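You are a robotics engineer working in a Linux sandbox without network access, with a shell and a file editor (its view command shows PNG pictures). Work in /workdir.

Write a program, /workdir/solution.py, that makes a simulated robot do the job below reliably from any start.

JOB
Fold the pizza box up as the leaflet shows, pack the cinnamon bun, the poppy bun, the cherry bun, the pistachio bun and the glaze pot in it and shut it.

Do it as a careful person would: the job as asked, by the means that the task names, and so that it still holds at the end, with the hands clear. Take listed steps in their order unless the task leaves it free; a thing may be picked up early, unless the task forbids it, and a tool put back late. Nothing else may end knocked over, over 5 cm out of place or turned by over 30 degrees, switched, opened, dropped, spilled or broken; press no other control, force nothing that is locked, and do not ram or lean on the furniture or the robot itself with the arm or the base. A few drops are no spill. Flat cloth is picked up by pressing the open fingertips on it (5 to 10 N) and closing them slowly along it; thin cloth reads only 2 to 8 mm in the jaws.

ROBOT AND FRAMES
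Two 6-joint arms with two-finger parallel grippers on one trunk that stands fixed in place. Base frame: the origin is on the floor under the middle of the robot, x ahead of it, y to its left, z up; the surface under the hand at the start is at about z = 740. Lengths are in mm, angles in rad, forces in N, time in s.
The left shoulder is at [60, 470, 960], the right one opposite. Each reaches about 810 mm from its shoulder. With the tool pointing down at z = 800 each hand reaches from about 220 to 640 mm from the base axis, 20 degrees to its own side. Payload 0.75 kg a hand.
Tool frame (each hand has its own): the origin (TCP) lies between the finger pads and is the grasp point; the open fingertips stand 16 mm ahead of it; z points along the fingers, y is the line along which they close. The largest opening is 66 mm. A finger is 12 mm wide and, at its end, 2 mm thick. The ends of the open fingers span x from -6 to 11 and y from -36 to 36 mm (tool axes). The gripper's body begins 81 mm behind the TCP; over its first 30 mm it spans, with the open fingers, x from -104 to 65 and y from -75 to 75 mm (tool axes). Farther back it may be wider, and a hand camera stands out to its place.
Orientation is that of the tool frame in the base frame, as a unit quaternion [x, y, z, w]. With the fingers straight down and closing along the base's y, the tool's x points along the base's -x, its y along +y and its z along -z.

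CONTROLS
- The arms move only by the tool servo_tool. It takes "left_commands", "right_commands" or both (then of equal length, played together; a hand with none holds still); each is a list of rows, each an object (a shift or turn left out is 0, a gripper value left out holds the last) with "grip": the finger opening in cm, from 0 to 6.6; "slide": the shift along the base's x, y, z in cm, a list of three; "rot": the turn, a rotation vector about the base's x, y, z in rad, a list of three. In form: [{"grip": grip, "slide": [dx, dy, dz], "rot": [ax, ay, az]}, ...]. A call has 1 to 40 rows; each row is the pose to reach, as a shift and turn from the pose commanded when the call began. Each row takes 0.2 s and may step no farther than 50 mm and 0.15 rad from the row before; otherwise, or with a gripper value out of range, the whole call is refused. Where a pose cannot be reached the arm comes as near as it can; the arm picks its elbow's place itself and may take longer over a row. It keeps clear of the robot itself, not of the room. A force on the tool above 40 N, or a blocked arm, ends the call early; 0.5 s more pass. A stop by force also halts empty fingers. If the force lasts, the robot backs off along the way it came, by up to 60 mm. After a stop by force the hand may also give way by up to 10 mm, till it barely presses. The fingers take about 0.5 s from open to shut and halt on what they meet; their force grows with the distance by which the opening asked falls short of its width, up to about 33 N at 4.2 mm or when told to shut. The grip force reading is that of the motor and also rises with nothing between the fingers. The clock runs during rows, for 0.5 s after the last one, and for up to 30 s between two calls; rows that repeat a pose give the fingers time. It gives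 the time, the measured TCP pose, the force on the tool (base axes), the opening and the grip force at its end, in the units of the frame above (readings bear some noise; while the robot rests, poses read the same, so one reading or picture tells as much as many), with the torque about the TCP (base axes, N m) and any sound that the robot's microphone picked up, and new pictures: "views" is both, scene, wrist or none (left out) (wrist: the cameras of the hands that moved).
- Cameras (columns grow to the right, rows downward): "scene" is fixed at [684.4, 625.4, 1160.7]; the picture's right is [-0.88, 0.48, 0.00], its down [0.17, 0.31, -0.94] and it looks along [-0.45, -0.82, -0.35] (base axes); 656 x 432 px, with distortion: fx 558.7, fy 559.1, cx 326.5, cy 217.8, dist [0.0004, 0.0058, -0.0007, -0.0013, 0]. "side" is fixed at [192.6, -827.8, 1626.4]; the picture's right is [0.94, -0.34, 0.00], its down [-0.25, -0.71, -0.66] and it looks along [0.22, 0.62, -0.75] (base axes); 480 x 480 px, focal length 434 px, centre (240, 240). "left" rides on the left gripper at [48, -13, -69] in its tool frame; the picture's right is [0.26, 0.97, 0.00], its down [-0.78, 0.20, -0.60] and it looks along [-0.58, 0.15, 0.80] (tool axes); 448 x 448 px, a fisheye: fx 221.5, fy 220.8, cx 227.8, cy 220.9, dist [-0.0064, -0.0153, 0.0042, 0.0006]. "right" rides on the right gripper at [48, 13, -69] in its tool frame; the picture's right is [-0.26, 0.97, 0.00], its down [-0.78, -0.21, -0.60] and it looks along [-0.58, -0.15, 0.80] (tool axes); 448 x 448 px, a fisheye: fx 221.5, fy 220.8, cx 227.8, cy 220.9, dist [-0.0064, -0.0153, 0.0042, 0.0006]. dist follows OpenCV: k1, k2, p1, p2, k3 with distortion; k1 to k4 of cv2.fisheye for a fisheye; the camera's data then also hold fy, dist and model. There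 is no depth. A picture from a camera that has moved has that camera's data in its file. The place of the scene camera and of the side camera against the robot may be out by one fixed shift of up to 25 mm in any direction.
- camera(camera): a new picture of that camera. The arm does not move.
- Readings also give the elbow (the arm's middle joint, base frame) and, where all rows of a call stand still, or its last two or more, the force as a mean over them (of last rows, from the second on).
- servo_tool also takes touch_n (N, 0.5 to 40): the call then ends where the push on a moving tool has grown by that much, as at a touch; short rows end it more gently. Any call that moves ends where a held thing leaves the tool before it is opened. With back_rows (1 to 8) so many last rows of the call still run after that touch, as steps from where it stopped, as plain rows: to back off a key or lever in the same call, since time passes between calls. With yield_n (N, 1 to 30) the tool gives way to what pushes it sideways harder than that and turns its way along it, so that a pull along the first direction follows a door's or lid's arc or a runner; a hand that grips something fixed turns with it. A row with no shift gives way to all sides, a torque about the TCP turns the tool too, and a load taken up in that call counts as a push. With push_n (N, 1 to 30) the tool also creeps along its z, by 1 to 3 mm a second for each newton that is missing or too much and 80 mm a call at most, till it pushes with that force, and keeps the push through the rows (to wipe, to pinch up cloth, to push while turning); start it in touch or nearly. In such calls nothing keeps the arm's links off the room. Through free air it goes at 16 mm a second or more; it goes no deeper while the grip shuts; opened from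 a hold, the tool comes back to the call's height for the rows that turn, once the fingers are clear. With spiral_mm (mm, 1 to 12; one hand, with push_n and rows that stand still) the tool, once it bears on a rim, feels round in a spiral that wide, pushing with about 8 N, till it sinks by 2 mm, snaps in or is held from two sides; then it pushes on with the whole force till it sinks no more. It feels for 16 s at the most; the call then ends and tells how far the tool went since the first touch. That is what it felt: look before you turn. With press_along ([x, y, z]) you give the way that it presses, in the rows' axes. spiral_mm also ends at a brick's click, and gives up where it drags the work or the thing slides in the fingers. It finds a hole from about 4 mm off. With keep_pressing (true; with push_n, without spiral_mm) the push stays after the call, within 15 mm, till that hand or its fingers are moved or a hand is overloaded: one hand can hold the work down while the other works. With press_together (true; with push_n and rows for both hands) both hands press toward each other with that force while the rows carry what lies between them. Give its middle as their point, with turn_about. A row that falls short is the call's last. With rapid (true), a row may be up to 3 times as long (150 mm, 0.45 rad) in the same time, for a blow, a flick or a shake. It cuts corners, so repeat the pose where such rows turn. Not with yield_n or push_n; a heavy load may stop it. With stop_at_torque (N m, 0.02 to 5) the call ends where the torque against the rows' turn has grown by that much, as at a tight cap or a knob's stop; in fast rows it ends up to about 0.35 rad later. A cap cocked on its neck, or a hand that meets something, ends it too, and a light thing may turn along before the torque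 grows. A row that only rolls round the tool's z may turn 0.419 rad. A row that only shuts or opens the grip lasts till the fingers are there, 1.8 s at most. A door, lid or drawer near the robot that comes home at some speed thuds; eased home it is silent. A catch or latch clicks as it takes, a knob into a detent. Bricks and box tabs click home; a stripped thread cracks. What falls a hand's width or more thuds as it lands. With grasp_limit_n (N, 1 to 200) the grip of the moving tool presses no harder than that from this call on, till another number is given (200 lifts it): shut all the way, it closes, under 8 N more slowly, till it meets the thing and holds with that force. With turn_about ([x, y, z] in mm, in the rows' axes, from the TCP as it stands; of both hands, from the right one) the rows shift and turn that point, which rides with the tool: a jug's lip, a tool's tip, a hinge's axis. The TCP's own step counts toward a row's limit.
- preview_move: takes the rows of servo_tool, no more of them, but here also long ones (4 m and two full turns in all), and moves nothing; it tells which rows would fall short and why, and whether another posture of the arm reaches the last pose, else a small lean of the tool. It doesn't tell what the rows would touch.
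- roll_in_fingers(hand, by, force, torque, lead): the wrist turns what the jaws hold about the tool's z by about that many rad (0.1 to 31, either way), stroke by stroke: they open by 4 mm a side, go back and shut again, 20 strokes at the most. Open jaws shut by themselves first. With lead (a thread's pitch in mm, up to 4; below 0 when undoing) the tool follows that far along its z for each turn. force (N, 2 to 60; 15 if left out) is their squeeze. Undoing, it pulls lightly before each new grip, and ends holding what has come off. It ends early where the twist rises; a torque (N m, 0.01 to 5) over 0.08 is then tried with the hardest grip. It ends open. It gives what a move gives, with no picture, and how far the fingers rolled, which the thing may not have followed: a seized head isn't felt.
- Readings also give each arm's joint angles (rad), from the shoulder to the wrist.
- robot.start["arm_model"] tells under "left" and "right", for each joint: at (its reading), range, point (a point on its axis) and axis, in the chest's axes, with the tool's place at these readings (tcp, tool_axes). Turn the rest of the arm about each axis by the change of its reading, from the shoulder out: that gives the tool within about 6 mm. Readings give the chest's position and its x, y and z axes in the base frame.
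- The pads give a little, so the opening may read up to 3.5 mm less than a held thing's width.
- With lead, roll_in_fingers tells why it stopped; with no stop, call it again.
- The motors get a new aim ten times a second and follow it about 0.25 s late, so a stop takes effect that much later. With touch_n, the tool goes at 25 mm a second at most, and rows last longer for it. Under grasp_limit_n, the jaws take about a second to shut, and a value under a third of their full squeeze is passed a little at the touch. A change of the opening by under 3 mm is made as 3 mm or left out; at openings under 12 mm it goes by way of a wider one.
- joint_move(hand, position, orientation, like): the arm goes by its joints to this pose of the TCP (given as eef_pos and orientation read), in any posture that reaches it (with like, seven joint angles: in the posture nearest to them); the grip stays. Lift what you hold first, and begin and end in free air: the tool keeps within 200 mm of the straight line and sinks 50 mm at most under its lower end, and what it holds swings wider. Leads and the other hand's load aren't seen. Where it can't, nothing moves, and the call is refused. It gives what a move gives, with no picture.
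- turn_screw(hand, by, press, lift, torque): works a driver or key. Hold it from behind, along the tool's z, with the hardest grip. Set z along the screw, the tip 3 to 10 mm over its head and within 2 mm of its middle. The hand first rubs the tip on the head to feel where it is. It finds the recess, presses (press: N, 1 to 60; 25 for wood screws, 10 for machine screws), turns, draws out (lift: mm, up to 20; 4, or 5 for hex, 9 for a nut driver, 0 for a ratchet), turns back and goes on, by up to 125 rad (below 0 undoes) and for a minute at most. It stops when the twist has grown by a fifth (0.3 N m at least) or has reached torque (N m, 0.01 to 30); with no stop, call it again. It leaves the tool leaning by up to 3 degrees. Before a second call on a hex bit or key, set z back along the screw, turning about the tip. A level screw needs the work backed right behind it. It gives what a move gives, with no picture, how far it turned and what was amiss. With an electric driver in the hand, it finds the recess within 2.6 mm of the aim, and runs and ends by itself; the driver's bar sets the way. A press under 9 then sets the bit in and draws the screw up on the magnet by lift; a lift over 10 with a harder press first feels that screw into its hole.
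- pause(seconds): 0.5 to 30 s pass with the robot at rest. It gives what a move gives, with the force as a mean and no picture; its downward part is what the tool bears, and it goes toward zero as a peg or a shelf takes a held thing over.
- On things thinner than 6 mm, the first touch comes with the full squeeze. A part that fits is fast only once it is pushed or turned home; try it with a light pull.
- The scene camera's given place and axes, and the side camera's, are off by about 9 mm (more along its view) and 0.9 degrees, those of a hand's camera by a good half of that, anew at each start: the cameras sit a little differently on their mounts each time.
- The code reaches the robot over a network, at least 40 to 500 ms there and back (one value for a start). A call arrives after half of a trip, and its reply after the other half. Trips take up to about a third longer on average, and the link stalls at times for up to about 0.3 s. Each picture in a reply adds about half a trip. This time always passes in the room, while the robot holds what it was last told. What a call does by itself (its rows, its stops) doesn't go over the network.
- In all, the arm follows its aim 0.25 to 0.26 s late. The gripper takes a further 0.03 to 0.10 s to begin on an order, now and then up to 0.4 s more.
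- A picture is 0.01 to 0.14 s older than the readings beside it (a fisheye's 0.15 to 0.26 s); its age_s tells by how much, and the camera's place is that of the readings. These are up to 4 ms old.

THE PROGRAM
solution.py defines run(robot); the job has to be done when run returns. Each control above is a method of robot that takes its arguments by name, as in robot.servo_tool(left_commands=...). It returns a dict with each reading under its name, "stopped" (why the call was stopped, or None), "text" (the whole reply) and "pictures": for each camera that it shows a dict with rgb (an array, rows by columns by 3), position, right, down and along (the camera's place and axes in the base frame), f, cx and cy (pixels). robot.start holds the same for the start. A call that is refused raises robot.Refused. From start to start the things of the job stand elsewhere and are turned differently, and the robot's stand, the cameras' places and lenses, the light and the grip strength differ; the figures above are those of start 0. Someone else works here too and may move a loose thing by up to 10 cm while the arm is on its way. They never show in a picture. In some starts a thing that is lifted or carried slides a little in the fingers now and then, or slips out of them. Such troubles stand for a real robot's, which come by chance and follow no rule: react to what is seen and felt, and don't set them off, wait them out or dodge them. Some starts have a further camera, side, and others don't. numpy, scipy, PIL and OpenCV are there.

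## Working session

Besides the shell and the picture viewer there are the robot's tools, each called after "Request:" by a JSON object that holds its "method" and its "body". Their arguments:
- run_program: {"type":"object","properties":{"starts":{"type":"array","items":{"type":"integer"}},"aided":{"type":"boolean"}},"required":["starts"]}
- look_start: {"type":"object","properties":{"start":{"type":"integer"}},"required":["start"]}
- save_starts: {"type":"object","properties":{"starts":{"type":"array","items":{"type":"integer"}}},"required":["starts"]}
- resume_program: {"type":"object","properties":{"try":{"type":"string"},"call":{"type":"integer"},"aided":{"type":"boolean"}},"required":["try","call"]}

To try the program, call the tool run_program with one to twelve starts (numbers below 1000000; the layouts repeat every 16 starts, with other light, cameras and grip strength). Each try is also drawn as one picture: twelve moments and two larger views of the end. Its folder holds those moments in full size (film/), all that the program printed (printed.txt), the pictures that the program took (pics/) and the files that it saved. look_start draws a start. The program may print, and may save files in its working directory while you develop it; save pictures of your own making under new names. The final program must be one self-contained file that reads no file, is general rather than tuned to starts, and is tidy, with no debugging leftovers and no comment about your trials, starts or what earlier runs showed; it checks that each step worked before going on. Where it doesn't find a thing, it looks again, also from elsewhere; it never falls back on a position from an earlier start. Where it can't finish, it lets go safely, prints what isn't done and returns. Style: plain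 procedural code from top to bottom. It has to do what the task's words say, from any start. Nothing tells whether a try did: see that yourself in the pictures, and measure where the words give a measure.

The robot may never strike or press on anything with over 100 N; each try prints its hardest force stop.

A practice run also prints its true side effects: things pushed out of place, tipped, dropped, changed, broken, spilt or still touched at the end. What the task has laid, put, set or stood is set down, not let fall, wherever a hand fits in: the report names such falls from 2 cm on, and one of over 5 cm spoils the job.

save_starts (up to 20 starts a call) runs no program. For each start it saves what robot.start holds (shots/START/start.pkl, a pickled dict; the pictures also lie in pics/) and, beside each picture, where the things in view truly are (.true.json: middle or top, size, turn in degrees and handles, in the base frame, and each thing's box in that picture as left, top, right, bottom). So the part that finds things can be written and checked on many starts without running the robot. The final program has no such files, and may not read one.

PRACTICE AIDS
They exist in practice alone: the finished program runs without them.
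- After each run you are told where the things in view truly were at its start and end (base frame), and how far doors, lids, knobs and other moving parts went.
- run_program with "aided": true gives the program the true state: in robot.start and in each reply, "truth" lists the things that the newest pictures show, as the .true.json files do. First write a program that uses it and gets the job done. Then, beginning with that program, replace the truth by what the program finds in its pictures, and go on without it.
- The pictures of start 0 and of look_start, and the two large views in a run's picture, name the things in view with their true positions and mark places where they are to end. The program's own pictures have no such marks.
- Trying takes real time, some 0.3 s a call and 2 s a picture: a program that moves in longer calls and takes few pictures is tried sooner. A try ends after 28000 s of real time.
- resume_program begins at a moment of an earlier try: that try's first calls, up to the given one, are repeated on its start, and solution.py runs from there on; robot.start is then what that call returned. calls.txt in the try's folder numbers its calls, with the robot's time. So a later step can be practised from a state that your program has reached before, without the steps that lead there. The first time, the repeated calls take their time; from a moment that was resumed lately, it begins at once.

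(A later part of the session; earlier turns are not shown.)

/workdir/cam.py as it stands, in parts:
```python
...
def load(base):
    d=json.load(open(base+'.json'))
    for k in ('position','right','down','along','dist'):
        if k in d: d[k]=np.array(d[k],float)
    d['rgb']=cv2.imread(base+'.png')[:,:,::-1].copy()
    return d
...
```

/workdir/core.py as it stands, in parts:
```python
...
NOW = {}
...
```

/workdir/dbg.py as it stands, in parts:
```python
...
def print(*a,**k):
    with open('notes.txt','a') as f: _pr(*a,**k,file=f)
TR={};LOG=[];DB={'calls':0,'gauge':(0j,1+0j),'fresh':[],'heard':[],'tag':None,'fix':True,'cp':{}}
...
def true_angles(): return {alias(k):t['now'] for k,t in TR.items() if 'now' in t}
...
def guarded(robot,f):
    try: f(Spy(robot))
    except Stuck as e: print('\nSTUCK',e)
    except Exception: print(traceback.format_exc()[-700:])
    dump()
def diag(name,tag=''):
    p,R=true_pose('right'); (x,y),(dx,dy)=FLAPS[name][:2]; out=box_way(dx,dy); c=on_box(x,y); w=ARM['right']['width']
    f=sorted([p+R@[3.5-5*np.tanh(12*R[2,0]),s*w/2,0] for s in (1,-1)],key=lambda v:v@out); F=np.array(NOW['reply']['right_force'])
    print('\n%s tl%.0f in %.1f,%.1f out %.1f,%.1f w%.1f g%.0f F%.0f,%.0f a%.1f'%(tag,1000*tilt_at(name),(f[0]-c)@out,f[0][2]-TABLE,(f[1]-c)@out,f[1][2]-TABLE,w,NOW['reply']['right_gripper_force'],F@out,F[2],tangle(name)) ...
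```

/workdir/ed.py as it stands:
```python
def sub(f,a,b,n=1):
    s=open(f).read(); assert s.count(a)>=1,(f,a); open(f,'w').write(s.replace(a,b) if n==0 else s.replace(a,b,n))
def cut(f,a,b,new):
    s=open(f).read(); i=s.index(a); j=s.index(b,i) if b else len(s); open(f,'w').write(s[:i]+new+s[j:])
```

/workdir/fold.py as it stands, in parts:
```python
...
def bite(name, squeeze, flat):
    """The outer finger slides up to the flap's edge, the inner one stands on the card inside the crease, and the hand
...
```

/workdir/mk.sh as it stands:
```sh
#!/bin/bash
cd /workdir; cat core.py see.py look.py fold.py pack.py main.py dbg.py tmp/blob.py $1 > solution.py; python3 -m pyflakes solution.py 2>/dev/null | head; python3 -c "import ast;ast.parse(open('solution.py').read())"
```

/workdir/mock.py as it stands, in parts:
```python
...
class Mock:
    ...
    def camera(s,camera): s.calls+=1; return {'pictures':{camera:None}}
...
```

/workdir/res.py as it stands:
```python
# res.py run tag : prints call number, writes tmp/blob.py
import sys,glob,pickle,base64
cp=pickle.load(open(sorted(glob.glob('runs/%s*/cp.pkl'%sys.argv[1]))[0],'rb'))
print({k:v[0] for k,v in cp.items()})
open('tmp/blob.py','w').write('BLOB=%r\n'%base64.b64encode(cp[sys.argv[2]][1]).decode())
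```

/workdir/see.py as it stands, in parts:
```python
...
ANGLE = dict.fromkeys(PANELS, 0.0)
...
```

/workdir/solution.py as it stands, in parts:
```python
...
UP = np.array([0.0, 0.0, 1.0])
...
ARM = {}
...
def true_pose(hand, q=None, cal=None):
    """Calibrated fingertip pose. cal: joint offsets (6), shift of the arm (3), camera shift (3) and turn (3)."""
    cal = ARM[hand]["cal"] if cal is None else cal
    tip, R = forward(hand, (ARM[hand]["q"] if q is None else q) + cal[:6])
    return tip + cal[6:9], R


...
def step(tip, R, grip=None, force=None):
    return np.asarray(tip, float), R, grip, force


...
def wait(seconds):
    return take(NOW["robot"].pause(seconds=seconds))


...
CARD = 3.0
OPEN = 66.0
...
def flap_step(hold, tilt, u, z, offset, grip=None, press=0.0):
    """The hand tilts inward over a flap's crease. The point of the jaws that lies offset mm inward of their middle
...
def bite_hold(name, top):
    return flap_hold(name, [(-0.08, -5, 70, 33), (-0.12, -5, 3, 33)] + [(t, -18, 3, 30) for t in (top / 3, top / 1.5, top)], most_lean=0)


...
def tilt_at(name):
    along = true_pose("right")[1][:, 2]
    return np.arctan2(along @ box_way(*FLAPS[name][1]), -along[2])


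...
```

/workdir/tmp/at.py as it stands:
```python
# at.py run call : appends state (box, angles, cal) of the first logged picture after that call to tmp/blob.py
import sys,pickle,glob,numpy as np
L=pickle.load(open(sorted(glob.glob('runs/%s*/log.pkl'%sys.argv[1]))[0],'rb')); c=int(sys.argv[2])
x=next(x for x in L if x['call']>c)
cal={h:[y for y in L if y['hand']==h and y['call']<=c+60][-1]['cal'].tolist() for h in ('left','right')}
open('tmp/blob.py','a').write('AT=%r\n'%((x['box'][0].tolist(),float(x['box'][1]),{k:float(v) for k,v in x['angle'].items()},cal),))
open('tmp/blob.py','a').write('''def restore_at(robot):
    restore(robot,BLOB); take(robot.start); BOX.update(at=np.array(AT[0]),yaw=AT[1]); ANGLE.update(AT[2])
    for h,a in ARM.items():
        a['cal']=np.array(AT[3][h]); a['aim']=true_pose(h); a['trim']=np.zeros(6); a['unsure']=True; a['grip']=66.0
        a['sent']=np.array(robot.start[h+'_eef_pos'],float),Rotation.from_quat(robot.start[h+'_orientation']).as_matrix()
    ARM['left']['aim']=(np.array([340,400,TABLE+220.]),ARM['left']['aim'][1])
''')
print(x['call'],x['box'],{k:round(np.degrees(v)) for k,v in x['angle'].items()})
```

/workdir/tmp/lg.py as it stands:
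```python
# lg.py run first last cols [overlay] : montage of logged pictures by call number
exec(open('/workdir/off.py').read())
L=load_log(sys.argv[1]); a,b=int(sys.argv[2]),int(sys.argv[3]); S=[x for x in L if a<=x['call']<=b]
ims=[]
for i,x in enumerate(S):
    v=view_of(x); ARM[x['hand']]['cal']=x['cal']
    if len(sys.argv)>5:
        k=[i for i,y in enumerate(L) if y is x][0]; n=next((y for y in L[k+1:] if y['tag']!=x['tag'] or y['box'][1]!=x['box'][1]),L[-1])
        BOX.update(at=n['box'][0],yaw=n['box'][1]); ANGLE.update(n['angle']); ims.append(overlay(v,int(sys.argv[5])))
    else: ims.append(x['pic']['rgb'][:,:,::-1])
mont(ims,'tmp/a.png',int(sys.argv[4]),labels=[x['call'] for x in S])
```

```bash
cd /workdir && python3 res.py 088_start164 roll_front && python3 tmp/at.py 088_start164 424 && cat > tmp/e.py <<'EOF'
DB['fix']=False
def snap(tag):
    for cam in ('right',):
        p=NOW['robot'].camera(camera=cam)['pictures'][cam]
        cv2.imwrite('snap_%s_%s.png'%(tag,cam),p['rgb'][:,:,::-1])
_follow=follow
def slow(paths,**o):
    p=paths.get('right')
    if DB.get('slow') and p and len(p)>4:
        for i in range(0,len(p),3):
            _follow({'right':p[i:i+3]},**o); diag('wall top','%d/%d'%(i,len(p))); A=true_angles(); print('fw%.0f wt%.0f iw%.0f z%.0f'%(A['front wall'],A['wall top'],A['inner wall'],TR['pizza box']['centre'][2]),end='')
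            if len(p)>15 and i in (3,9): snap('%d'%i)
    else: _follow(paths,**o)
follow=slow
_come=come_down
def come_down(*a):
    _come(*a); DB['slow']=True
def go(robot):
    restore_at(robot)
    ANGLE['wall top']=np.radians(35)
    bite('wall top',6,False)
    snap('end')
def run(robot): guarded(robot,go)
EOF
./mk.sh tmp/e.py
```

```text
{'raise_sides': 56, 'turn_ears_in': 216, 'roll_front': 315}Traceback (most recent call last):
  File "/workdir/tmp/at.py", line 5, in <module>
    cal={h:[y for y in L if y['hand']==h and y['call']<=c+60][-1]['cal'].tolist() for h in ('left','right')}
           ~~~~~~~~~~~~~~~~~~~~~~~~~~~~~~~~~~~~~~~~~~~~~~~~~~^^^^
IndexError: list index out of range
```

Request:
{"method": "resume_program", "body": {"try": "088_start164", "call": 424, "aided": true}}

```text
start 164: the program ran to its end; ended at 1013 s after 9 calls; force stops 0; side effects: none; picture: runs/089_start164/film.png
truly, at the start (base frame, mm): pizza box middle [489.0, -118.0, 741.0], turned -175.0 degrees; cinnamon bun middle [387.0, 153.0, 762.0]; pizza box inside top [489.0, -120.0, 743.0], turned -175.0 degrees; poppy bun middle [383.0, 243.0, 762.0]; cherry bun middle [477.0, 157.0, 762.0]; pistachio bun middle [472.0, 247.0, 762.0]; glaze pot middle [567.0, 161.0, 764.0], turned -87.0 degrees; pizza box right front ear middle [362.0, -5.0, 741.0], turned to -0.0 degrees (shut 90.0, open 0.0); pizza box right side middle [372.0, -127.0, 741.0], turned to 0.0 degrees (shut 90.0, open 0.0); pizza box front wall middle [479.0, 5.0, 741.0], turned to -0.0 degrees (shut 90.0, open 0.0); pizza box wall top middle [477.0, 35.0, 741.0], turned to -0.0 degrees (shut 90.0, open 0.0); pizza box inner wall middle [475.0, 64.0, 741.0], turned to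 0.0 degrees (shut 90.0, open 0.0); pizza box right back ear middle [381.0, -249.0, 741.0], turned to 0.0 degrees (shut 90.0, open 0.0); dark serving board middle [474.0, 202.0, 745.0], turned -87.0 degrees; pizza box back wall middle [499.0, -241.0, 741.0], turned to -0.0 degrees (shut 90.0, open 0.0); pizza box left front ear middle [597.0, 14.0, 741.0], turned to -0.0 degrees (shut 90.0, open 0.0)
truly, at the end (base frame, mm): pizza box middle [373.0, -310.0, 742.0], turned 178.0 degrees; cinnamon bun middle [387.0, 153.0, 762.0]; pizza box inside top [373.0, -311.0, 743.0], turned 178.0 degrees; poppy bun middle [383.0, 243.0, 762.0]; cherry bun middle [477.0, 157.0, 762.0]; pistachio bun middle [472.0, 247.0, 762.0]; glaze pot middle [567.0, 161.0, 764.0], turned -87.0 degrees; pizza box right back ear middle [304.0, -404.0, 772.0], turned to 84.1 degrees (shut 90.0, open 0.0); pizza box right side middle [277.0, -307.0, 768.0], turned to 81.7 degrees (shut 90.0, open 0.0); pizza box right front ear middle [309.0, -212.0, 772.0], turned to 84.0 degrees (shut 90.0, open 0.0); pizza box back wall middle [369.0, -433.0, 741.0], turned to -0.0 degrees (shut 90.0, open 0.0); pizza box left back ear middle [435.0, -408.0, 771.0], turned to 83.5 degrees (shut 90.0, open 0.0); pizza box left side middle [467.0, -312.0, 768.0], turned to 83.7 degrees (shut 90.0, open 0.0); pizza box front wall middle [376.0, -186.0, 742.0], turned to -0.0 degrees (shut 90.0, open 0.0); pizza box left front ear middle [441.0, -215.0, 771.0], turned to 82.9 degrees (shut 90.0, open 0.0); pizza box right lid wing middle [258.0, -551.0, 742.0], turned to 0.2 degrees (shut 90.0, open 0.0)
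truly, parts that move: pizza box right front ear turns from 90 (shut) to 0 (open) degrees: -0 at the start, -9.3 to 144.4 on the way, 84 at the end; pizza box right side turns from 90 (shut) to 0 (open) degrees: 0 at the start, 0 to 140.6 on the way, 81.7 at the end; pizza box front wall turns from 90 (shut) to 0 (open) degrees: -0 at the start, -0.2 to 0.8 on the way, -0 at the end; pizza box wall top turns from 90 (shut) to 0 (open) degrees: -0 at the start, -0 to 67 on the way, 36.3 at the end; pizza box inner wall turns from 90 (shut) to 0 (open) degrees: 0 at the start, -1.5 to 13.4 on the way, 0.8 at the end; pizza box right back ear turns from 90 (shut) to 0 (open) degrees: 0 at the start, -9.5 to 144.5 on the way, 84.1 at the end; pizza box back wall turns from 90 (shut) to 0 (open) degrees: -0 at the start, -0.6 to 0.2 on the way, -0 at the end; pizza box left front ear turns from 90 (shut) to 0 (open) degrees: -0 at the start, -11.8 to 142.1 on the way, 82.9 at the end
```

```bash
cd /workdir && python3 - <<'EOF'
from ed import *
sub('tmp/at.py',"cal={h:[y for y in L if y['hand']==h and y['call']<=c+60][-1]['cal'].tolist() for h in ('left','right')}","cal={h:([{'cal':np.zeros(15)}]+[y for y in L if y['hand']==h and y['call']<=c+60])[-1]['cal'].tolist() for h in ('left','right')}")
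EOF
python3 res.py 088_start164 roll_front && python3 tmp/at.py 088_start164 424 && cat > tmp/e.py <<'EOF'
DB['fix']=False
def snap(tag):
    for cam in ('right',):
        p=NOW['robot'].camera(camera=cam)['pictures'][cam]
        cv2.imwrite('snap_%s_%s.png'%(tag,cam),p['rgb'][:,:,::-1])
_follow=follow
def slow(paths,**o):
    p=paths.get('right')
    if DB.get('slow') and p and len(p)>4:
        for i in range(0,len(p),3):
            _follow({'right':p[i:i+3]},**o); diag('wall top','%d/%d'%(i,len(p))); A=true_angles(); print('fw%.0f wt%.0f iw%.0f'%(A['front wall'],A['wall top'],A['inner wall']),end='')
            if len(p)>15 and i in (3,9): snap('%d'%i)
    else: _follow(paths,**o)
follow=slow
_come=come_down
def come_down(*a):
    _come(*a); DB['slow']=True
def go(robot):
    restore_at(robot)
    bite('wall top',6,False)
    snap('end')
def run(robot): guarded(robot,go)
EOF
./mk.sh tmp/e.py; tail -3 solution.py
```

```text
{'raise_sides': 56, 'turn_ears_in': 216, 'roll_front': 315}
438 (array([ 367.95796644, -305.14487058,  740.        ]), np.float64(3.123367791960547)) {'floor': 0, 'front wall': 0, 'wall top': 35, 'inner wall': 0, 'back wall': 0, 'lid': 0, 'flap': 0, 'right side': 83, 'right front ear': 86, 'right back ear': 80, 'right wing': 0, 'left side': 83, 'left front ear': 84, 'left back ear': 80, 'left wing': 0}
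    bite('wall top',6,False)
    snap('end')
def run(robot): guarded(robot,go)
```

Request:
{"method": "resume_program", "body": {"try": "088_start164", "call": 424, "aided": true}}

```text
start 164: the program ran to its end; ended at 1035 s after 24 calls; force stops 0; side effects: bun box front is still touched; bun box inner is still touched; picture: runs/090_start164/film.png
truly, at the start (base frame, mm): pizza box middle [489.0, -118.0, 741.0], turned -175.0 degrees; cinnamon bun middle [387.0, 153.0, 762.0]; pizza box inside top [489.0, -120.0, 743.0], turned -175.0 degrees; poppy bun middle [383.0, 243.0, 762.0]; cherry bun middle [477.0, 157.0, 762.0]; pistachio bun middle [472.0, 247.0, 762.0]; glaze pot middle [567.0, 161.0, 764.0], turned -87.0 degrees; pizza box right front ear middle [362.0, -5.0, 741.0], turned to -0.0 degrees (shut 90.0, open 0.0); pizza box right side middle [372.0, -127.0, 741.0], turned to 0.0 degrees (shut 90.0, open 0.0); pizza box front wall middle [479.0, 5.0, 741.0], turned to -0.0 degrees (shut 90.0, open 0.0); pizza box wall top middle [477.0, 35.0, 741.0], turned to -0.0 degrees (shut 90.0, open 0.0); pizza box inner wall middle [475.0, 64.0, 741.0], turned to 0.0 degrees (shut 90.0, open 0.0); pizza box right back ear middle [381.0, -249.0, 741.0], turned to 0.0 degrees (shut 90.0, open 0.0); dark serving board middle [474.0, 202.0, 745.0], turned -87.0 degrees; pizza box back wall middle [499.0, -241.0, 741.0], turned to -0.0 degrees (shut 90.0, open 0.0); pizza box left front ear middle [597.0, 14.0, 741.0], turned to -0.0 degrees (shut 90.0, open 0.0)
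truly, at the end (base frame, mm): pizza box middle [372.0, -250.0, 898.0], turned 178.0 degrees; cinnamon bun middle [387.0, 153.0, 762.0]; pizza box inside top [372.0, -251.0, 900.0], turned 178.0 degrees; poppy bun middle [383.0, 243.0, 762.0]; cherry bun middle [477.0, 157.0, 762.0]; pistachio bun middle [472.0, 247.0, 762.0]; glaze pot middle [567.0, 161.0, 764.0], turned -87.0 degrees; pizza box inner wall middle [378.0, -108.0, 816.0], turned to 2.8 degrees (shut 90.0, open 0.0); pizza box wall top middle [377.0, -134.0, 802.0], turned to 72.8 degrees (shut 90.0, open 0.0); pizza box front wall middle [376.0, -155.0, 820.0], turned to -9.5 degrees (shut 90.0, open 0.0); pizza box left front ear middle [441.0, -158.0, 863.0], turned to 82.8 degrees (shut 90.0, open 0.0); pizza box right front ear middle [309.0, -153.0, 864.0], turned to 84.0 degrees (shut 90.0, open 0.0); pizza box left side middle [467.0, -238.0, 919.0], turned to 83.6 degrees (shut 90.0, open 0.0); pizza box right side middle [277.0, -230.0, 919.0], turned to 81.7 degrees (shut 90.0, open 0.0); pizza box left back ear middle [435.0, -312.0, 980.0], turned to 83.4 degrees (shut 90.0, open 0.0); pizza box right back ear middle [303.0, -306.0, 981.0], turned to 84.1 degrees (shut 90.0, open 0.0)
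truly, parts that move: pizza box right front ear turns from 90 (shut) to 0 (open) degrees: -0 at the start, -0 to 84 on the way, 84 at the end; pizza box right side turns from 90 (shut) to 0 (open) degrees: 0 at the start, 0 to 81.7 on the way, 81.7 at the end; pizza box front wall turns from 90 (shut) to 0 (open) degrees: -0 at the start, -11.1 to -0 on the way, -9.5 at the end; pizza box wall top turns from 90 (shut) to 0 (open) degrees: -0 at the start, -0 to 100.1 on the way, 72.8 at the end; pizza box inner wall turns from 90 (shut) to 0 (open) degrees: 0 at the start, 0 to 9.4 on the way, 2.8 at the end; pizza box right back ear turns from 90 (shut) to 0 (open) degrees: 0 at the start, 0 to 84.1 on the way, 84.1 at the end; pizza box back wall turns from 90 (shut) to 0 (open) degrees: -0 at the start, -0 to -0 on the way, -0 at the end; pizza box left front ear turns from 90 (shut) to 0 (open) degrees: -0 at the start, -0 to 82.9 on the way, 82.8 at the end
```

```bash
cd /workdir && cat runs/090_start164/notes.txt; python3 - <<'EOF'
import cv2,numpy as np
ims=[cv2.imread('/workdir/runs/090_start164/snap_%s_right.png'%t) for t in ('3','9','end')]
cv2.imwrite('/workdir/tmp/a.png',np.hstack(ims))
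EOF
```

```text
0/7 tl-86 in -13.9,6.8 out 51.9,1.1 w66.0 g0 F10,-6 a37.0 fw-0 wt36 iw1
3/7 tl-87 in -22.5,8.2 out 43.3,2.4 w66.0 g0 F10,-5 a37.0 fw-0 wt36 iw1
6/7 tl-87 in -23.5,7.5 out 42.3,1.8 w66.0 g0 F10,-6 a37.0 fw-0 wt36 iw1
0/6 tl-3 in -24.3,2.5 out 30.7,2.3 w55.0 g4 F-1,20 a52.9 fw-0 wt49 iw4
3/6 tl-3 in -24.3,2.5 out 30.7,2.3 w55.0 g4 F-0,20 a53.0 fw-0 wt49 iw4c-10 
0/12 tl74 in -23.7,3.2 out 23.0,6.6 w46.8 g4 F1,20 a66.5 fw-0 wt60 iw7
3/12 tl328 in -24.1,3.2 out 19.2,18.0 w45.8 g1 F-0,18 a80.9 fw-0 wt73 iw9
6/12 tl574 in -23.7,3.0 out 11.7,26.0 w42.2 g0 F-2,18 a96.1 fw-0 wt88 iw9
9/12 tl827 in -24.0,3.8 out 4.0,34.1 w41.3 g0 F-1,20 a107.7 fw-0 wt100 iw9t1/1=100/9 
0/17 tl822 in -23.6,3.5 out 13.1,42.9 w53.8 g0 F-3,3 a93.1 fw-0 wt89 iw5
3/17 tl824 in -23.8,3.4 out 20.7,51.4 w65.5 g0 F-3,2 a77.1 fw-0 wt75 iw2
6/17 tl821 in -24.3,12.4 out 20.6,60.7 w66.0 g0 F3,-8 a76.0 fw-2 wt74 iw2
9/17 tl597 in -6.8,22.4 out 47.8,59.5 w66.0 g0 F-1,-8 a74.9 fw-11 wt73 iw2
12/17 tl247 in 8.8,28.4 out 72.8,44.6 w66.0 g1 F-8,2 a75.1 fw-11 wt73 iw3
15/17 tl9 in 7.6,31.0 out 73.6,31.6 w66.0 g0 F-9,1 a75.3 fw-10 wt73 iw3
```

View /workdir/tmp/a.png

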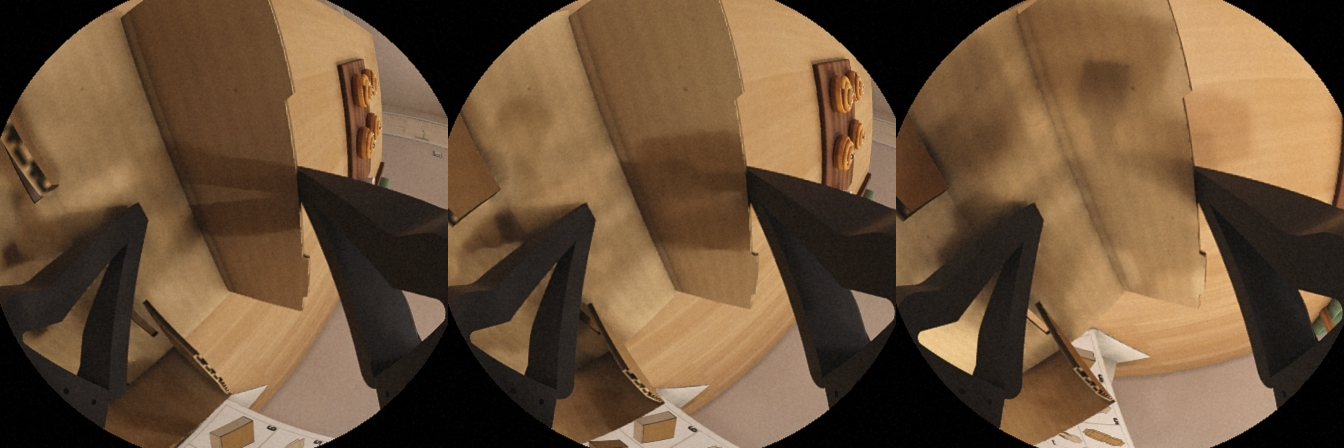

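```bash
cd /workdir && python3 - <<'EOF'
import pickle,numpy as np
L=pickle.load(open('runs/088_start160/log.pkl','rb'))
for x in L:
    if x['tag']=='right wing':
        t=x['truth']; 
        print(x['call'],round(x['t']),{k[10:]:np.round(t[k]['centre']).tolist() for k in ('pizza box lid','pizza box right lid wing') if k in x['fresh']}, np.round(x['box'][0]), round(np.degrees(x['box'][1])))
EOF
cat runs/088_start160/printed.txt | head; ls runs/088_start160/
```

```text
590 1366 {'lid': [337.0, -395.0, 741.0], 'right lid wing': [229.0, -396.0, 742.0]} [ 341. -149.  740.] 179
593 1370 {'lid': [337.0, -395.0, 741.0], 'right lid wing': [229.0, -396.0, 742.0]} [ 341. -149.  740.] 179
603 1395 {'lid': [405.0, -629.0, 742.0], 'right lid wing': [297.0, -630.0, 742.0]} [ 408. -384.  740.] 180
606 1399 {'lid': [405.0, -629.0, 742.0], 'right lid wing': [297.0, -630.0, 742.0]} [ 408. -384.  740.] 180
624 1441 {'lid': [412.0, -629.0, 741.0], 'right lid wing': [304.0, -632.0, 742.0]} [ 409. -382.  740.] 179
627 1446 {'right lid wing': [304.0, -632.0, 742.0]} [ 409. -382.  740.] 179
643 1484 {'lid': [418.0, -628.0, 741.0], 'right lid wing': [311.0, -633.0, 742.0]} [ 411. -382.  740.] 181
646 1488 {'right lid wing': [311.0, -633.0, 742.0]} [ 411. -382.  740.] 181
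663 1531 {'lid': [436.0, -626.0, 741.0], 'right lid wing': [329.0, -636.0, 747.0]} [ 414. -381.  740.] 181
666 1538 {'right lid wing': [329.0, -636.0, 747.0]} [ 414. -381.  740.] 181
677 1571 {'lid': [515.0, -518.0, 902.0], 'right lid wing': [429.0, -540.0, 851.0]} [ 421. -379.  740.] 184
680 1576 {'lid': [445.0, -491.0, 741.0], 'right lid wing': [345.0, -506.0, 756.0]} [ 421. -379.  740.] 184
683 1584 {'lid': [445.0, -491.0, 741.0], 'right lid wing': [345.0, -506.0, 756.0]} [ 421. -379.  740.] 184
686 1590 {'lid': [445.0, -491.0, 741.0], 'right lid wing': [345.0, -506.0, 756.0]} [ 421. -379.  740.] 184
700 1624 {'lid': [447.0, -493.0, 742.0], 'right lid wing': [359.0, -505.0, 762.0]} [ 416. -246.  740.] 187
703 1629 {'lid': [447.0, -493.0, 742.0], 'right lid wing': [359.0, -505.0, 762.0]} [ 416. -246.  740.] 187
calls.txt
cp.pkl
film
film.png
log.pkl
notes.txt
pics
printed.txt
solution.py
```

```bash
cd /workdir && python3 tmp/lg.py 088_start160 663 680 4; sed -n 664,680p runs/088_start160/calls.txt
```

```text
664 1536.5 s servo_tool
665 1537.8 s pause
666 1538.0 s camera
667 1542.8 s servo_tool
668 1544.1 s servo_tool
669 1546.3 s servo_tool
670 1553.0 s servo_tool
671 1557.2 s servo_tool
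672 1561.9 s pause
673 1566.0 s servo_tool
674 1567.3 s servo_tool
675 1570.0 s servo_tool
676 1571.2 s pause
677 1571.4 s camera
678 1574.3 s servo_tool
679 1575.6 s pause
680 1575.8 s camera
```

View /workdir/tmp/a.png

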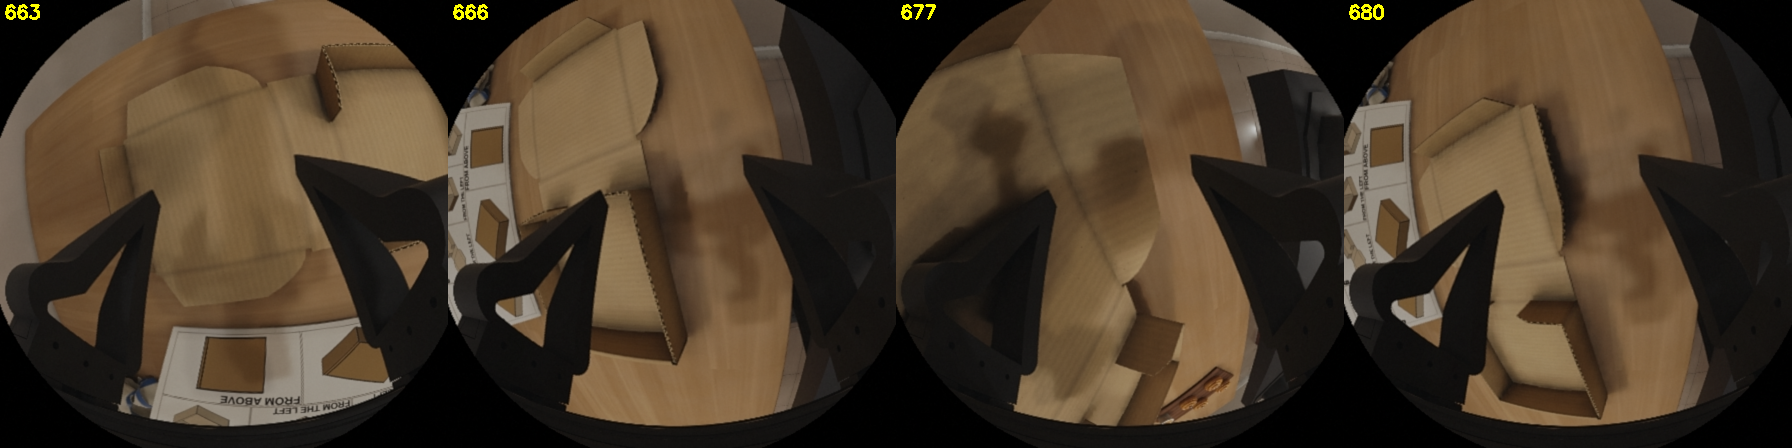

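```bash
cd /workdir && python3 res.py 088_start160 raise_lid_flaps && python3 tmp/at.py 088_start160 666 && cat > tmp/e.py <<'EOF'
DB['fix']=False
def snap(tag,cams=('right',)):
    for cam in cams:
        p=NOW['robot'].camera(camera=cam)['pictures'][cam]
        cv2.imwrite('snap_%s_%s.png'%(tag,cam),p['rgb'][:,:,::-1])
    for k in ('pizza box lid','pizza box right lid wing'):
        if k in DB['fresh']: print(k[10:],np.round(TR[k].get('pivot',TR[k]['centre']),1),end=' ')
def go(robot):
    restore_at(robot); name='right wing'; arm=ARM['right']
    diag(name,'start'); wait(.6); snap('0',('right','scene'))
    tip,R=true_pose('right'); arm['grip']=arm['width']
    for w in (52,58,66,66):
        follow({'right':[step(tip,R,w,-6*UP)]*2},grasp_limit_n=6); diag(name,'w')
    wait(.6); snap('1')
    for z in (0,2,4,7,10,15,25):
        follow({'right':[step(tip+z*UP,R)]*2}); diag(name,'z%d'%z); wait(.6); snap('z%d'%z,('right','scene') if z==25 else ('right',))
def run(robot): guarded(robot,go)
EOF
./mk.sh tmp/e.py; tail -3 solution.py
```

```text
{'raise_sides': 54, 'turn_ears_in': 217, 'roll_front': 314, 'roll': 411, 'raise_lid_flaps': 517, 'pack': 868, 'close_box': 1032, 'end': 1088}
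677 (array([ 421.24802073, -379.16001604,  740.        ]), np.float64(3.2083964864870365)) {'floor': 0, 'front wall': 94, 'wall top': 83, 'inner wall': 97, 'back wall': 0, 'lid': 0, 'flap': 85, 'right side': 90, 'right front ear': 95, 'right back ear': 85, 'right wing': 16, 'left side': 88, 'left front ear': 95, 'left back ear': 81, 'left wing': 0}
    for z in (0,2,4,7,10,15,25):
        follow({'right':[step(tip+z*UP,R)]*2}); diag(name,'z%d'%z); wait(.6); snap('z%d'%z,('right','scene') if z==25 else ('right',))
def run(robot): guarded(robot,go)
```

Request:
{"method": "resume_program", "body": {"try": "088_start160", "call": 672, "aided": true}}

```text
start 160: the program ran to its end; ended at 1572 s after 6 calls; force stops 1, the hardest at 44 N; side effects: bun box lid is still touched; picture: runs/091_start160/film.png
truly, at the start (base frame, mm): pizza box middle [431.0, -176.0, 741.0], turned -175.0 degrees; cinnamon bun middle [328.0, 72.0, 762.0]; pizza box inside top [431.0, -178.0, 743.0], turned -175.0 degrees; poppy bun middle [294.0, 155.0, 762.0]; cherry bun middle [412.0, 106.0, 762.0]; pistachio bun middle [377.0, 189.0, 762.0]; glaze pot middle [495.0, 140.0, 764.0], turned -68.0 degrees; dark serving board middle [394.0, 148.0, 745.0], turned -68.0 degrees; pizza box right front ear middle [302.0, -65.0, 741.0], turned to -0.0 degrees (shut 90.0, open 0.0); pizza box right side middle [313.0, -187.0, 741.0], turned to 0.0 degrees (shut 90.0, open 0.0); pizza box front wall middle [419.0, -54.0, 741.0], turned to -0.0 degrees (shut 90.0, open 0.0); pizza box wall top middle [416.0, -24.0, 741.0], turned to -0.0 degrees (shut 90.0, open 0.0); pizza box inner wall middle [414.0, 5.0, 741.0], turned to 0.0 degrees (shut 90.0, open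 0.0); pizza box right back ear middle [325.0, -309.0, 741.0], turned to 0.0 degrees (shut 90.0, open 0.0); pizza box back wall middle [442.0, -299.0, 741.0], turned to -0.0 degrees (shut 90.0, open 0.0); pizza box left front ear middle [537.0, -43.0, 741.0], turned to -0.0 degrees (shut 90.0, open 0.0)
truly, at the end (base frame, mm): pizza box middle [427.0, -386.0, 742.0], turned -176.0 degrees; cinnamon bun middle [328.0, 72.0, 762.0]; pizza box inside top [427.0, -388.0, 743.0], turned -176.0 degrees; poppy bun middle [294.0, 155.0, 762.0]; cherry bun middle [412.0, 106.0, 762.0]; pistachio bun middle [377.0, 189.0, 762.0]; glaze pot middle [495.0, 140.0, 764.0], turned -68.0 degrees; pizza box right lid wing middle [345.0, -638.0, 757.0], turned to 46.4 degrees (shut 90.0, open 0.0); pizza box lid middle [446.0, -626.0, 742.0], turned to 0.3 degrees (shut 90.0, open 0.0); pizza box lid flap middle [453.0, -720.0, 764.0], turned to 84.4 degrees (shut 90.0, open 0.0); pizza box back wall middle [437.0, -509.0, 742.0], turned to -0.2 degrees (shut 90.0, open 0.0); pizza box right back ear middle [372.0, -486.0, 769.0], turned to 84.5 degrees (shut 90.0, open 0.0); pizza box left lid wing middle [554.0, -622.0, 742.0], turned to 0.6 degrees (shut 90.0, open 0.0); pizza box left back ear middle [497.0, -477.0, 769.0], turned to 83.8 degrees (shut 90.0, open 0.0); pizza box right side middle [335.0, -393.0, 768.0], turned to 88.7 degrees (shut 90.0, open 0.0); pizza box left side middle [519.0, -379.0, 768.0], turned to 88.7 degrees (shut 90.0, open 0.0)
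truly, parts that move: pizza box right front ear turns from 90 (shut) to 0 (open) degrees: -0 at the start, -7.9 to 145.8 on the way, 89.6 at the end; pizza box right side turns from 90 (shut) to 0 (open) degrees: 0 at the start, 0 to 139.9 on the way, 88.7 at the end; pizza box front wall turns from 90 (shut) to 0 (open) degrees: -0 at the start, -0.1 to 91.3 on the way, 89.5 at the end; pizza box wall top turns from 90 (shut) to 0 (open) degrees: -0 at the start, -0.1 to 97.1 on the way, 80.5 at the end; pizza box inner wall turns from 90 (shut) to 0 (open) degrees: 0 at the start, -1.5 to 109.6 on the way, 98.6 at the end; pizza box right back ear turns from 90 (shut) to 0 (open) degrees: 0 at the start, -8.2 to 145.7 on the way, 84.5 at the end; pizza box back wall turns from 90 (shut) to 0 (open) degrees: -0 at the start, -0.3 to 0.2 on the way, -0.2 at the end; pizza box left front ear turns from 90 (shut) to 0 (open) degrees: -0 at the start, -11.1 to 142.7 on the way, 89.6 at the end
```

```bash
cd /workdir && cat runs/091_start160/notes.txt; python3 - <<'EOF'
import cv2,numpy as np
a=cv2.imread('/workdir/runs/091_start160/snap_0_right.png'); b=cv2.imread('/workdir/runs/091_start160/snap_0_scene.png')
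cv2.imwrite('/workdir/tmp/a.png',np.hstack([cv2.resize(a,(864,864)),cv2.resize(b,None,fx=2,fy=2)[:,400:1100]]))
EOF
```

```text
start tl844 in -22.2,4.0 out 8.6,38.5 w46.2 g6 F14,22 a81.7 lid [ 435. -534.  741.] right lid wing [ 354. -631.  741.] 
w tl844 in -25.1,2.8 out 9.8,42.1 w52.6 g0 F11,26 a46.4 
w tl841 in -26.3,2.5 out 9.2,42.1 w53.2 g0 F8,28 a46.4 SHORT ['stopped in row 2 (right hand): the force on the tool passed its limit at 44 N (the readings are from after the stop); the commande'] Traceback (most recent call last):
  File "solution.py", line 1733, in guarded
    try: f(Spy(robot))
         ~^^^^^^^^^^^^
  File "solution.py", line 1761, in go
    follow({'right':[step(tip,R,w,-6*UP)]*2},grasp_limit_n=6); diag(name,'w')
    ~~~~~~^^^^^^^^^^^^^^^^^^^^^^^^^^^^^^^^^^^^^^^^^^^^^^^^^^^
  File "solution.py", line 192, in follow
    send(commands, **options)
    ~~~~^^^^^^^^^^^^^^^^^^^^^
  File "solution.py", line 160, in send
    raise Hindered
<run_path>.Hindered
```

View /workdir/tmp/a.png

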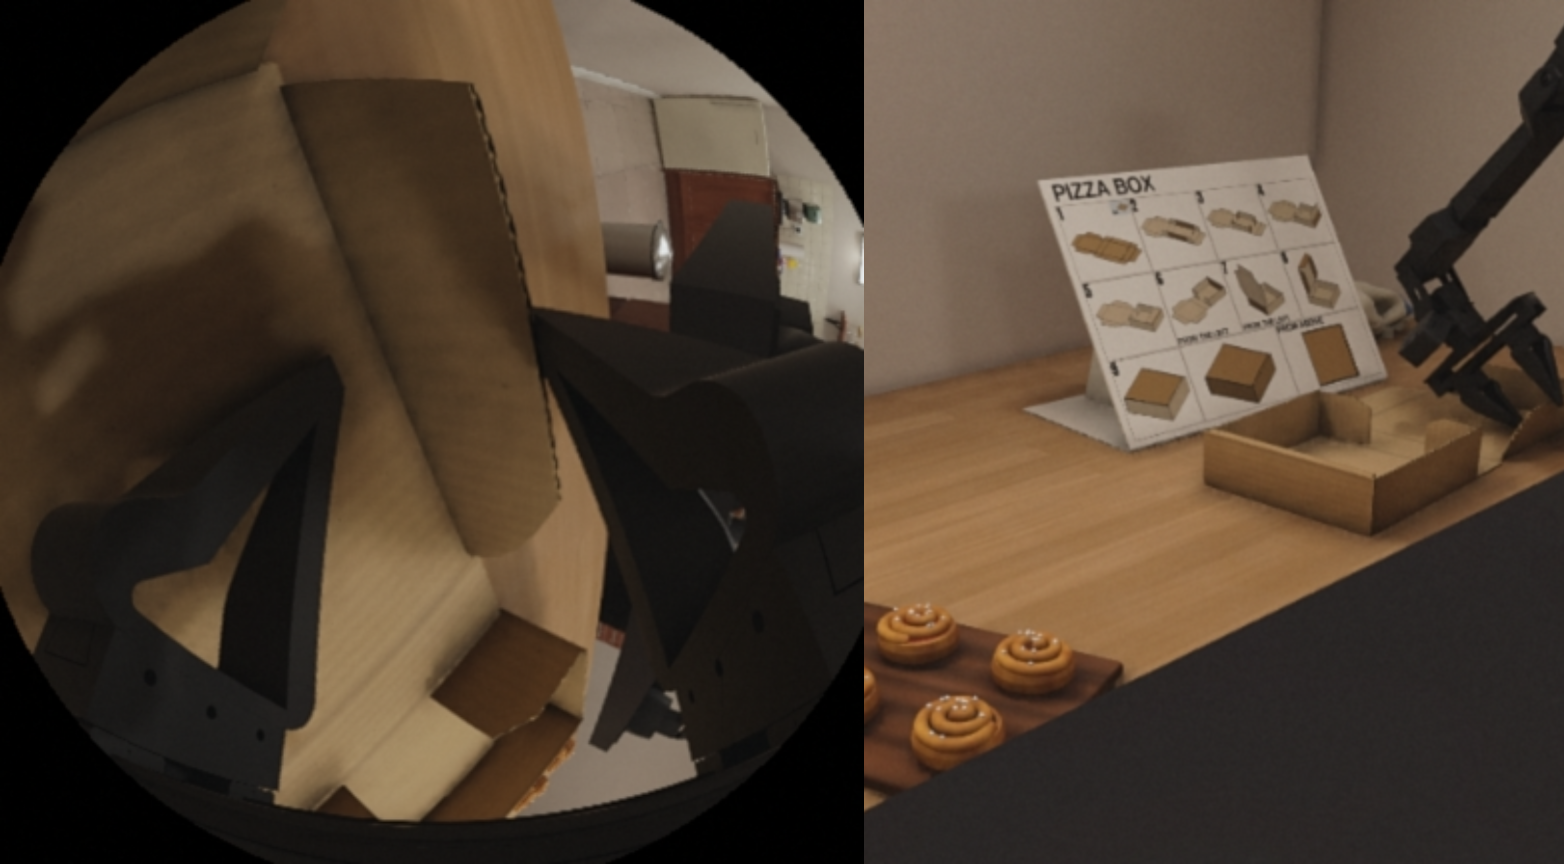

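```bash
cd /workdir && cat > tmp/e.py <<'EOF'
DB['fix']=False
def snap(tag,cams=('right',)):
    for cam in cams:
        p=NOW['robot'].camera(camera=cam)['pictures'][cam]
        cv2.imwrite('snap_%s_%s.png'%(tag,cam),p['rgb'][:,:,::-1])
    for k in ('pizza box lid','pizza box right lid wing'):
        if k in DB['fresh']: print(k[10:],np.round(TR[k].get('pivot',TR[k]['centre']),1),end=' ')
def go(robot):
    restore_at(robot); name='right wing'; arm=ARM['right']
    ANGLE[name]=np.radians(16); hold=bite_hold(name,np.radians(48))[0]; print(hold); inset=18
    def standing(tilt, w, grip, press): return flap_step(hold, tilt, -inset - 5, CARD, w / 2, grip, press)
    diag(name,'start'); tilt=tilt_at(name); arm['grip']=arm['width']
    opening = [standing(tilt, w, w, 6) for w in np.linspace(arm["width"], OPEN, 5)] + [standing(tilt, OPEN, OPEN, 6)]
    rising = [flap_step(hold, tilt, -inset - 5, CARD + z, OPEN / 2) for z in (0, 6, 12, 17)]
    righting = [flap_step(hold, tilt * (1 - u), (inset + 12) * min(2 * u, 1) - inset - 5, CARD + 17 + 12 * u, OPEN / 2) for u in np.arange(1, 8) / 7]
    follow({'right':opening},grasp_limit_n=6); diag(name,'open'); wait(.5); snap('0')
    for i,s in enumerate(rising):
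        follow({'right':[s]}); diag(name,'r%d'%i); wait(.5); snap('r%d'%i)
    follow({'right':righting}); diag(name,'up'); wait(.5); snap('up',('right','scene'))
def run(robot): guarded(robot,go)
EOF
./mk.sh tmp/e.py; tail -1 solution.py
```

```text
def run(robot): guarded(robot,go)
```

Request:
{"method": "resume_program", "body": {"try": "088_start160", "call": 672, "aided": true}}

```text
start 160: the program ran to its end; ended at 1579 s after 19 calls; force stops 0; side effects: bun box lid is still touched; picture: runs/092_start160/film.png
truly, at the start (base frame, mm): pizza box middle [431.0, -176.0, 741.0], turned -175.0 degrees; cinnamon bun middle [328.0, 72.0, 762.0]; pizza box inside top [431.0, -178.0, 743.0], turned -175.0 degrees; poppy bun middle [294.0, 155.0, 762.0]; cherry bun middle [412.0, 106.0, 762.0]; pistachio bun middle [377.0, 189.0, 762.0]; glaze pot middle [495.0, 140.0, 764.0], turned -68.0 degrees; dark serving board middle [394.0, 148.0, 745.0], turned -68.0 degrees; pizza box right front ear middle [302.0, -65.0, 741.0], turned to -0.0 degrees (shut 90.0, open 0.0); pizza box right side middle [313.0, -187.0, 741.0], turned to 0.0 degrees (shut 90.0, open 0.0); pizza box front wall middle [419.0, -54.0, 741.0], turned to -0.0 degrees (shut 90.0, open 0.0); pizza box wall top middle [416.0, -24.0, 741.0], turned to -0.0 degrees (shut 90.0, open 0.0); pizza box inner wall middle [414.0, 5.0, 741.0], turned to 0.0 degrees (shut 90.0, open 0.0); pizza box right back ear middle [325.0, -309.0, 741.0], turned to 0.0 degrees (shut 90.0, open 0.0); pizza box back wall middle [442.0, -299.0, 741.0], turned to -0.0 degrees (shut 90.0, open 0.0); pizza box left front ear middle [537.0, -43.0, 741.0], turned to -0.0 degrees (shut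 90.0, open 0.0)
truly, at the end (base frame, mm): pizza box middle [366.0, -386.0, 815.0], turned -174.0 degrees; cinnamon bun middle [328.0, 72.0, 762.0]; pizza box inside top [365.0, -388.0, 816.0], turned -174.0 degrees; poppy bun middle [294.0, 155.0, 762.0]; cherry bun middle [412.0, 106.0, 762.0]; pistachio bun middle [377.0, 189.0, 762.0]; glaze pot middle [495.0, 140.0, 764.0], turned -68.0 degrees; pizza box right lid wing middle [315.0, -637.0, 745.0], turned to 46.2 degrees (shut 90.0, open 0.0); pizza box lid middle [387.0, -626.0, 818.0], turned to 1.0 degrees (shut 90.0, open 0.0); pizza box lid flap middle [377.0, -721.0, 833.0], turned to 84.3 degrees (shut 90.0, open 0.0); pizza box back wall middle [378.0, -509.0, 815.0], turned to 0.6 degrees (shut 90.0, open 0.0); pizza box right back ear middle [316.0, -488.0, 781.0], turned to 84.5 degrees (shut 90.0, open 0.0); pizza box left lid wing middle [452.0, -623.0, 904.0], turned to 0.6 degrees (shut 90.0, open 0.0); pizza box left back ear middle [391.0, -480.0, 882.0], turned to 83.8 degrees (shut 90.0, open 0.0); pizza box right side middle [290.0, -394.0, 757.0], turned to 88.7 degrees (shut 90.0, open 0.0); pizza box left side middle [400.0, -382.0, 904.0], turned to 88.7 degrees (shut 90.0, open 0.0)
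truly, parts that move: pizza box right front ear turns from 90 (shut) to 0 (open) degrees: -0 at the start, -0 to -0 on the way, -0 at the end; pizza box right side turns from 90 (shut) to 0 (open) degrees: 0 at the start, 0 to 88.7 on the way, 88.7 at the end; pizza box front wall turns from 90 (shut) to 0 (open) degrees: -0 at the start, -0 to -0 on the way, -0 at the end; pizza box wall top turns from 90 (shut) to 0 (open) degrees: -0 at the start, -0 to -0 on the way, -0 at the end; pizza box inner wall turns from 90 (shut) to 0 (open) degrees: 0 at the start, 0 to 0 on the way, 0 at the end; pizza box right back ear turns from 90 (shut) to 0 (open) degrees: 0 at the start, 0 to 84.5 on the way, 84.5 at the end; pizza box back wall turns from 90 (shut) to 0 (open) degrees: -0 at the start, -0.1 to 0.6 on the way, 0.6 at the end; pizza box left front ear turns from 90 (shut) to 0 (open) degrees: -0 at the start, -0 to -0 on the way, -0 at the end
```

```bash
cd /workdir && cat runs/092_start160/notes.txt
```

```text
('right wing', 1, 0, 0)

start tl844 in -22.2,4.0 out 8.6,38.5 w46.2 g6 F14,22 a81.7 
open tl809 in -30.3,2.9 out 13.7,49.1 w63.8 g0 F-7,9 a45.8 lid [ 439. -534.  741.] right lid wing [ 361. -633.  741.] 
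r0 tl810 in -30.0,2.8 out 14.4,49.5 w64.4 g0 F-7,4 a45.8 lid [ 439. -534.  741.] right lid wing [ 361. -633.  741.] 
r1 tl813 in -28.8,3.2 out 16.2,50.8 w65.5 g0 F-10,-5 a45.8 lid [ 438. -534.  742.] right lid wing [ 359. -633.  742.] 
r2 tl817 in -27.8,7.1 out 17.2,55.0 w65.8 g0 F-10,-8 a45.8 lid [ 437. -533.  747.] right lid wing [ 358. -632.  745.] 
r3 tl818 in -27.9,11.8 out 17.0,59.9 w65.8 g1 F-11,-8 a45.8 lid [ 437. -534.  754.] right lid wing [ 358. -632.  749.] 
up tl-12 in 3.8,22.9 out 69.6,22.1 w65.8 g0 F-7,-6 a46.2 lid [ 380. -535.  816.] right lid wing [ 336. -632.  748.] 
```

```bash
cd /workdir && python3 - <<'EOF'
import cv2,numpy as np
a=cv2.imread('/workdir/runs/091_start160/snap_0_right.png')
ims=[a]+[cv2.imread('/workdir/runs/092_start160/snap_%s_right.png'%t) for t in ('0','r3','up')]
cv2.imwrite('/workdir/tmp/a.png',np.hstack([cv2.resize(i[140:260,120:220],None,fx=4,fy=4,interpolation=cv2.INTER_CUBIC) for i in ims])*2)
s=open('/workdir/tmp/e.py').read()
a=s.index("    follow({'right':opening}"); b=s.index("def run")
s=s[:a]+'''    w0=arm['width']
    follow({'right':[standing(tilt,w0,None,p) for p in (8,4,0,0)]},grasp_limit_n=6); diag(name,'unload')
    follow({'right':[flap_step(hold,tilt,-inset-5,CARD+z,w/2,w) for z,w in ((3,w0),(6,w0+5),(9,w0+10),(12,w0+15),(15,66),(17,66),(17,66))]}); diag(name,'open'); wait(.5); snap('0')
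    follow({'right':righting}); diag(name,'up'); wait(.5); snap('up',('right','scene'))
'''+s[b:]
open('/workdir/tmp/e.py','w').write(s)
EOF
./mk.sh tmp/e.py; tail -1 solution.py
```

```text
def run(robot): guarded(robot,go)
```

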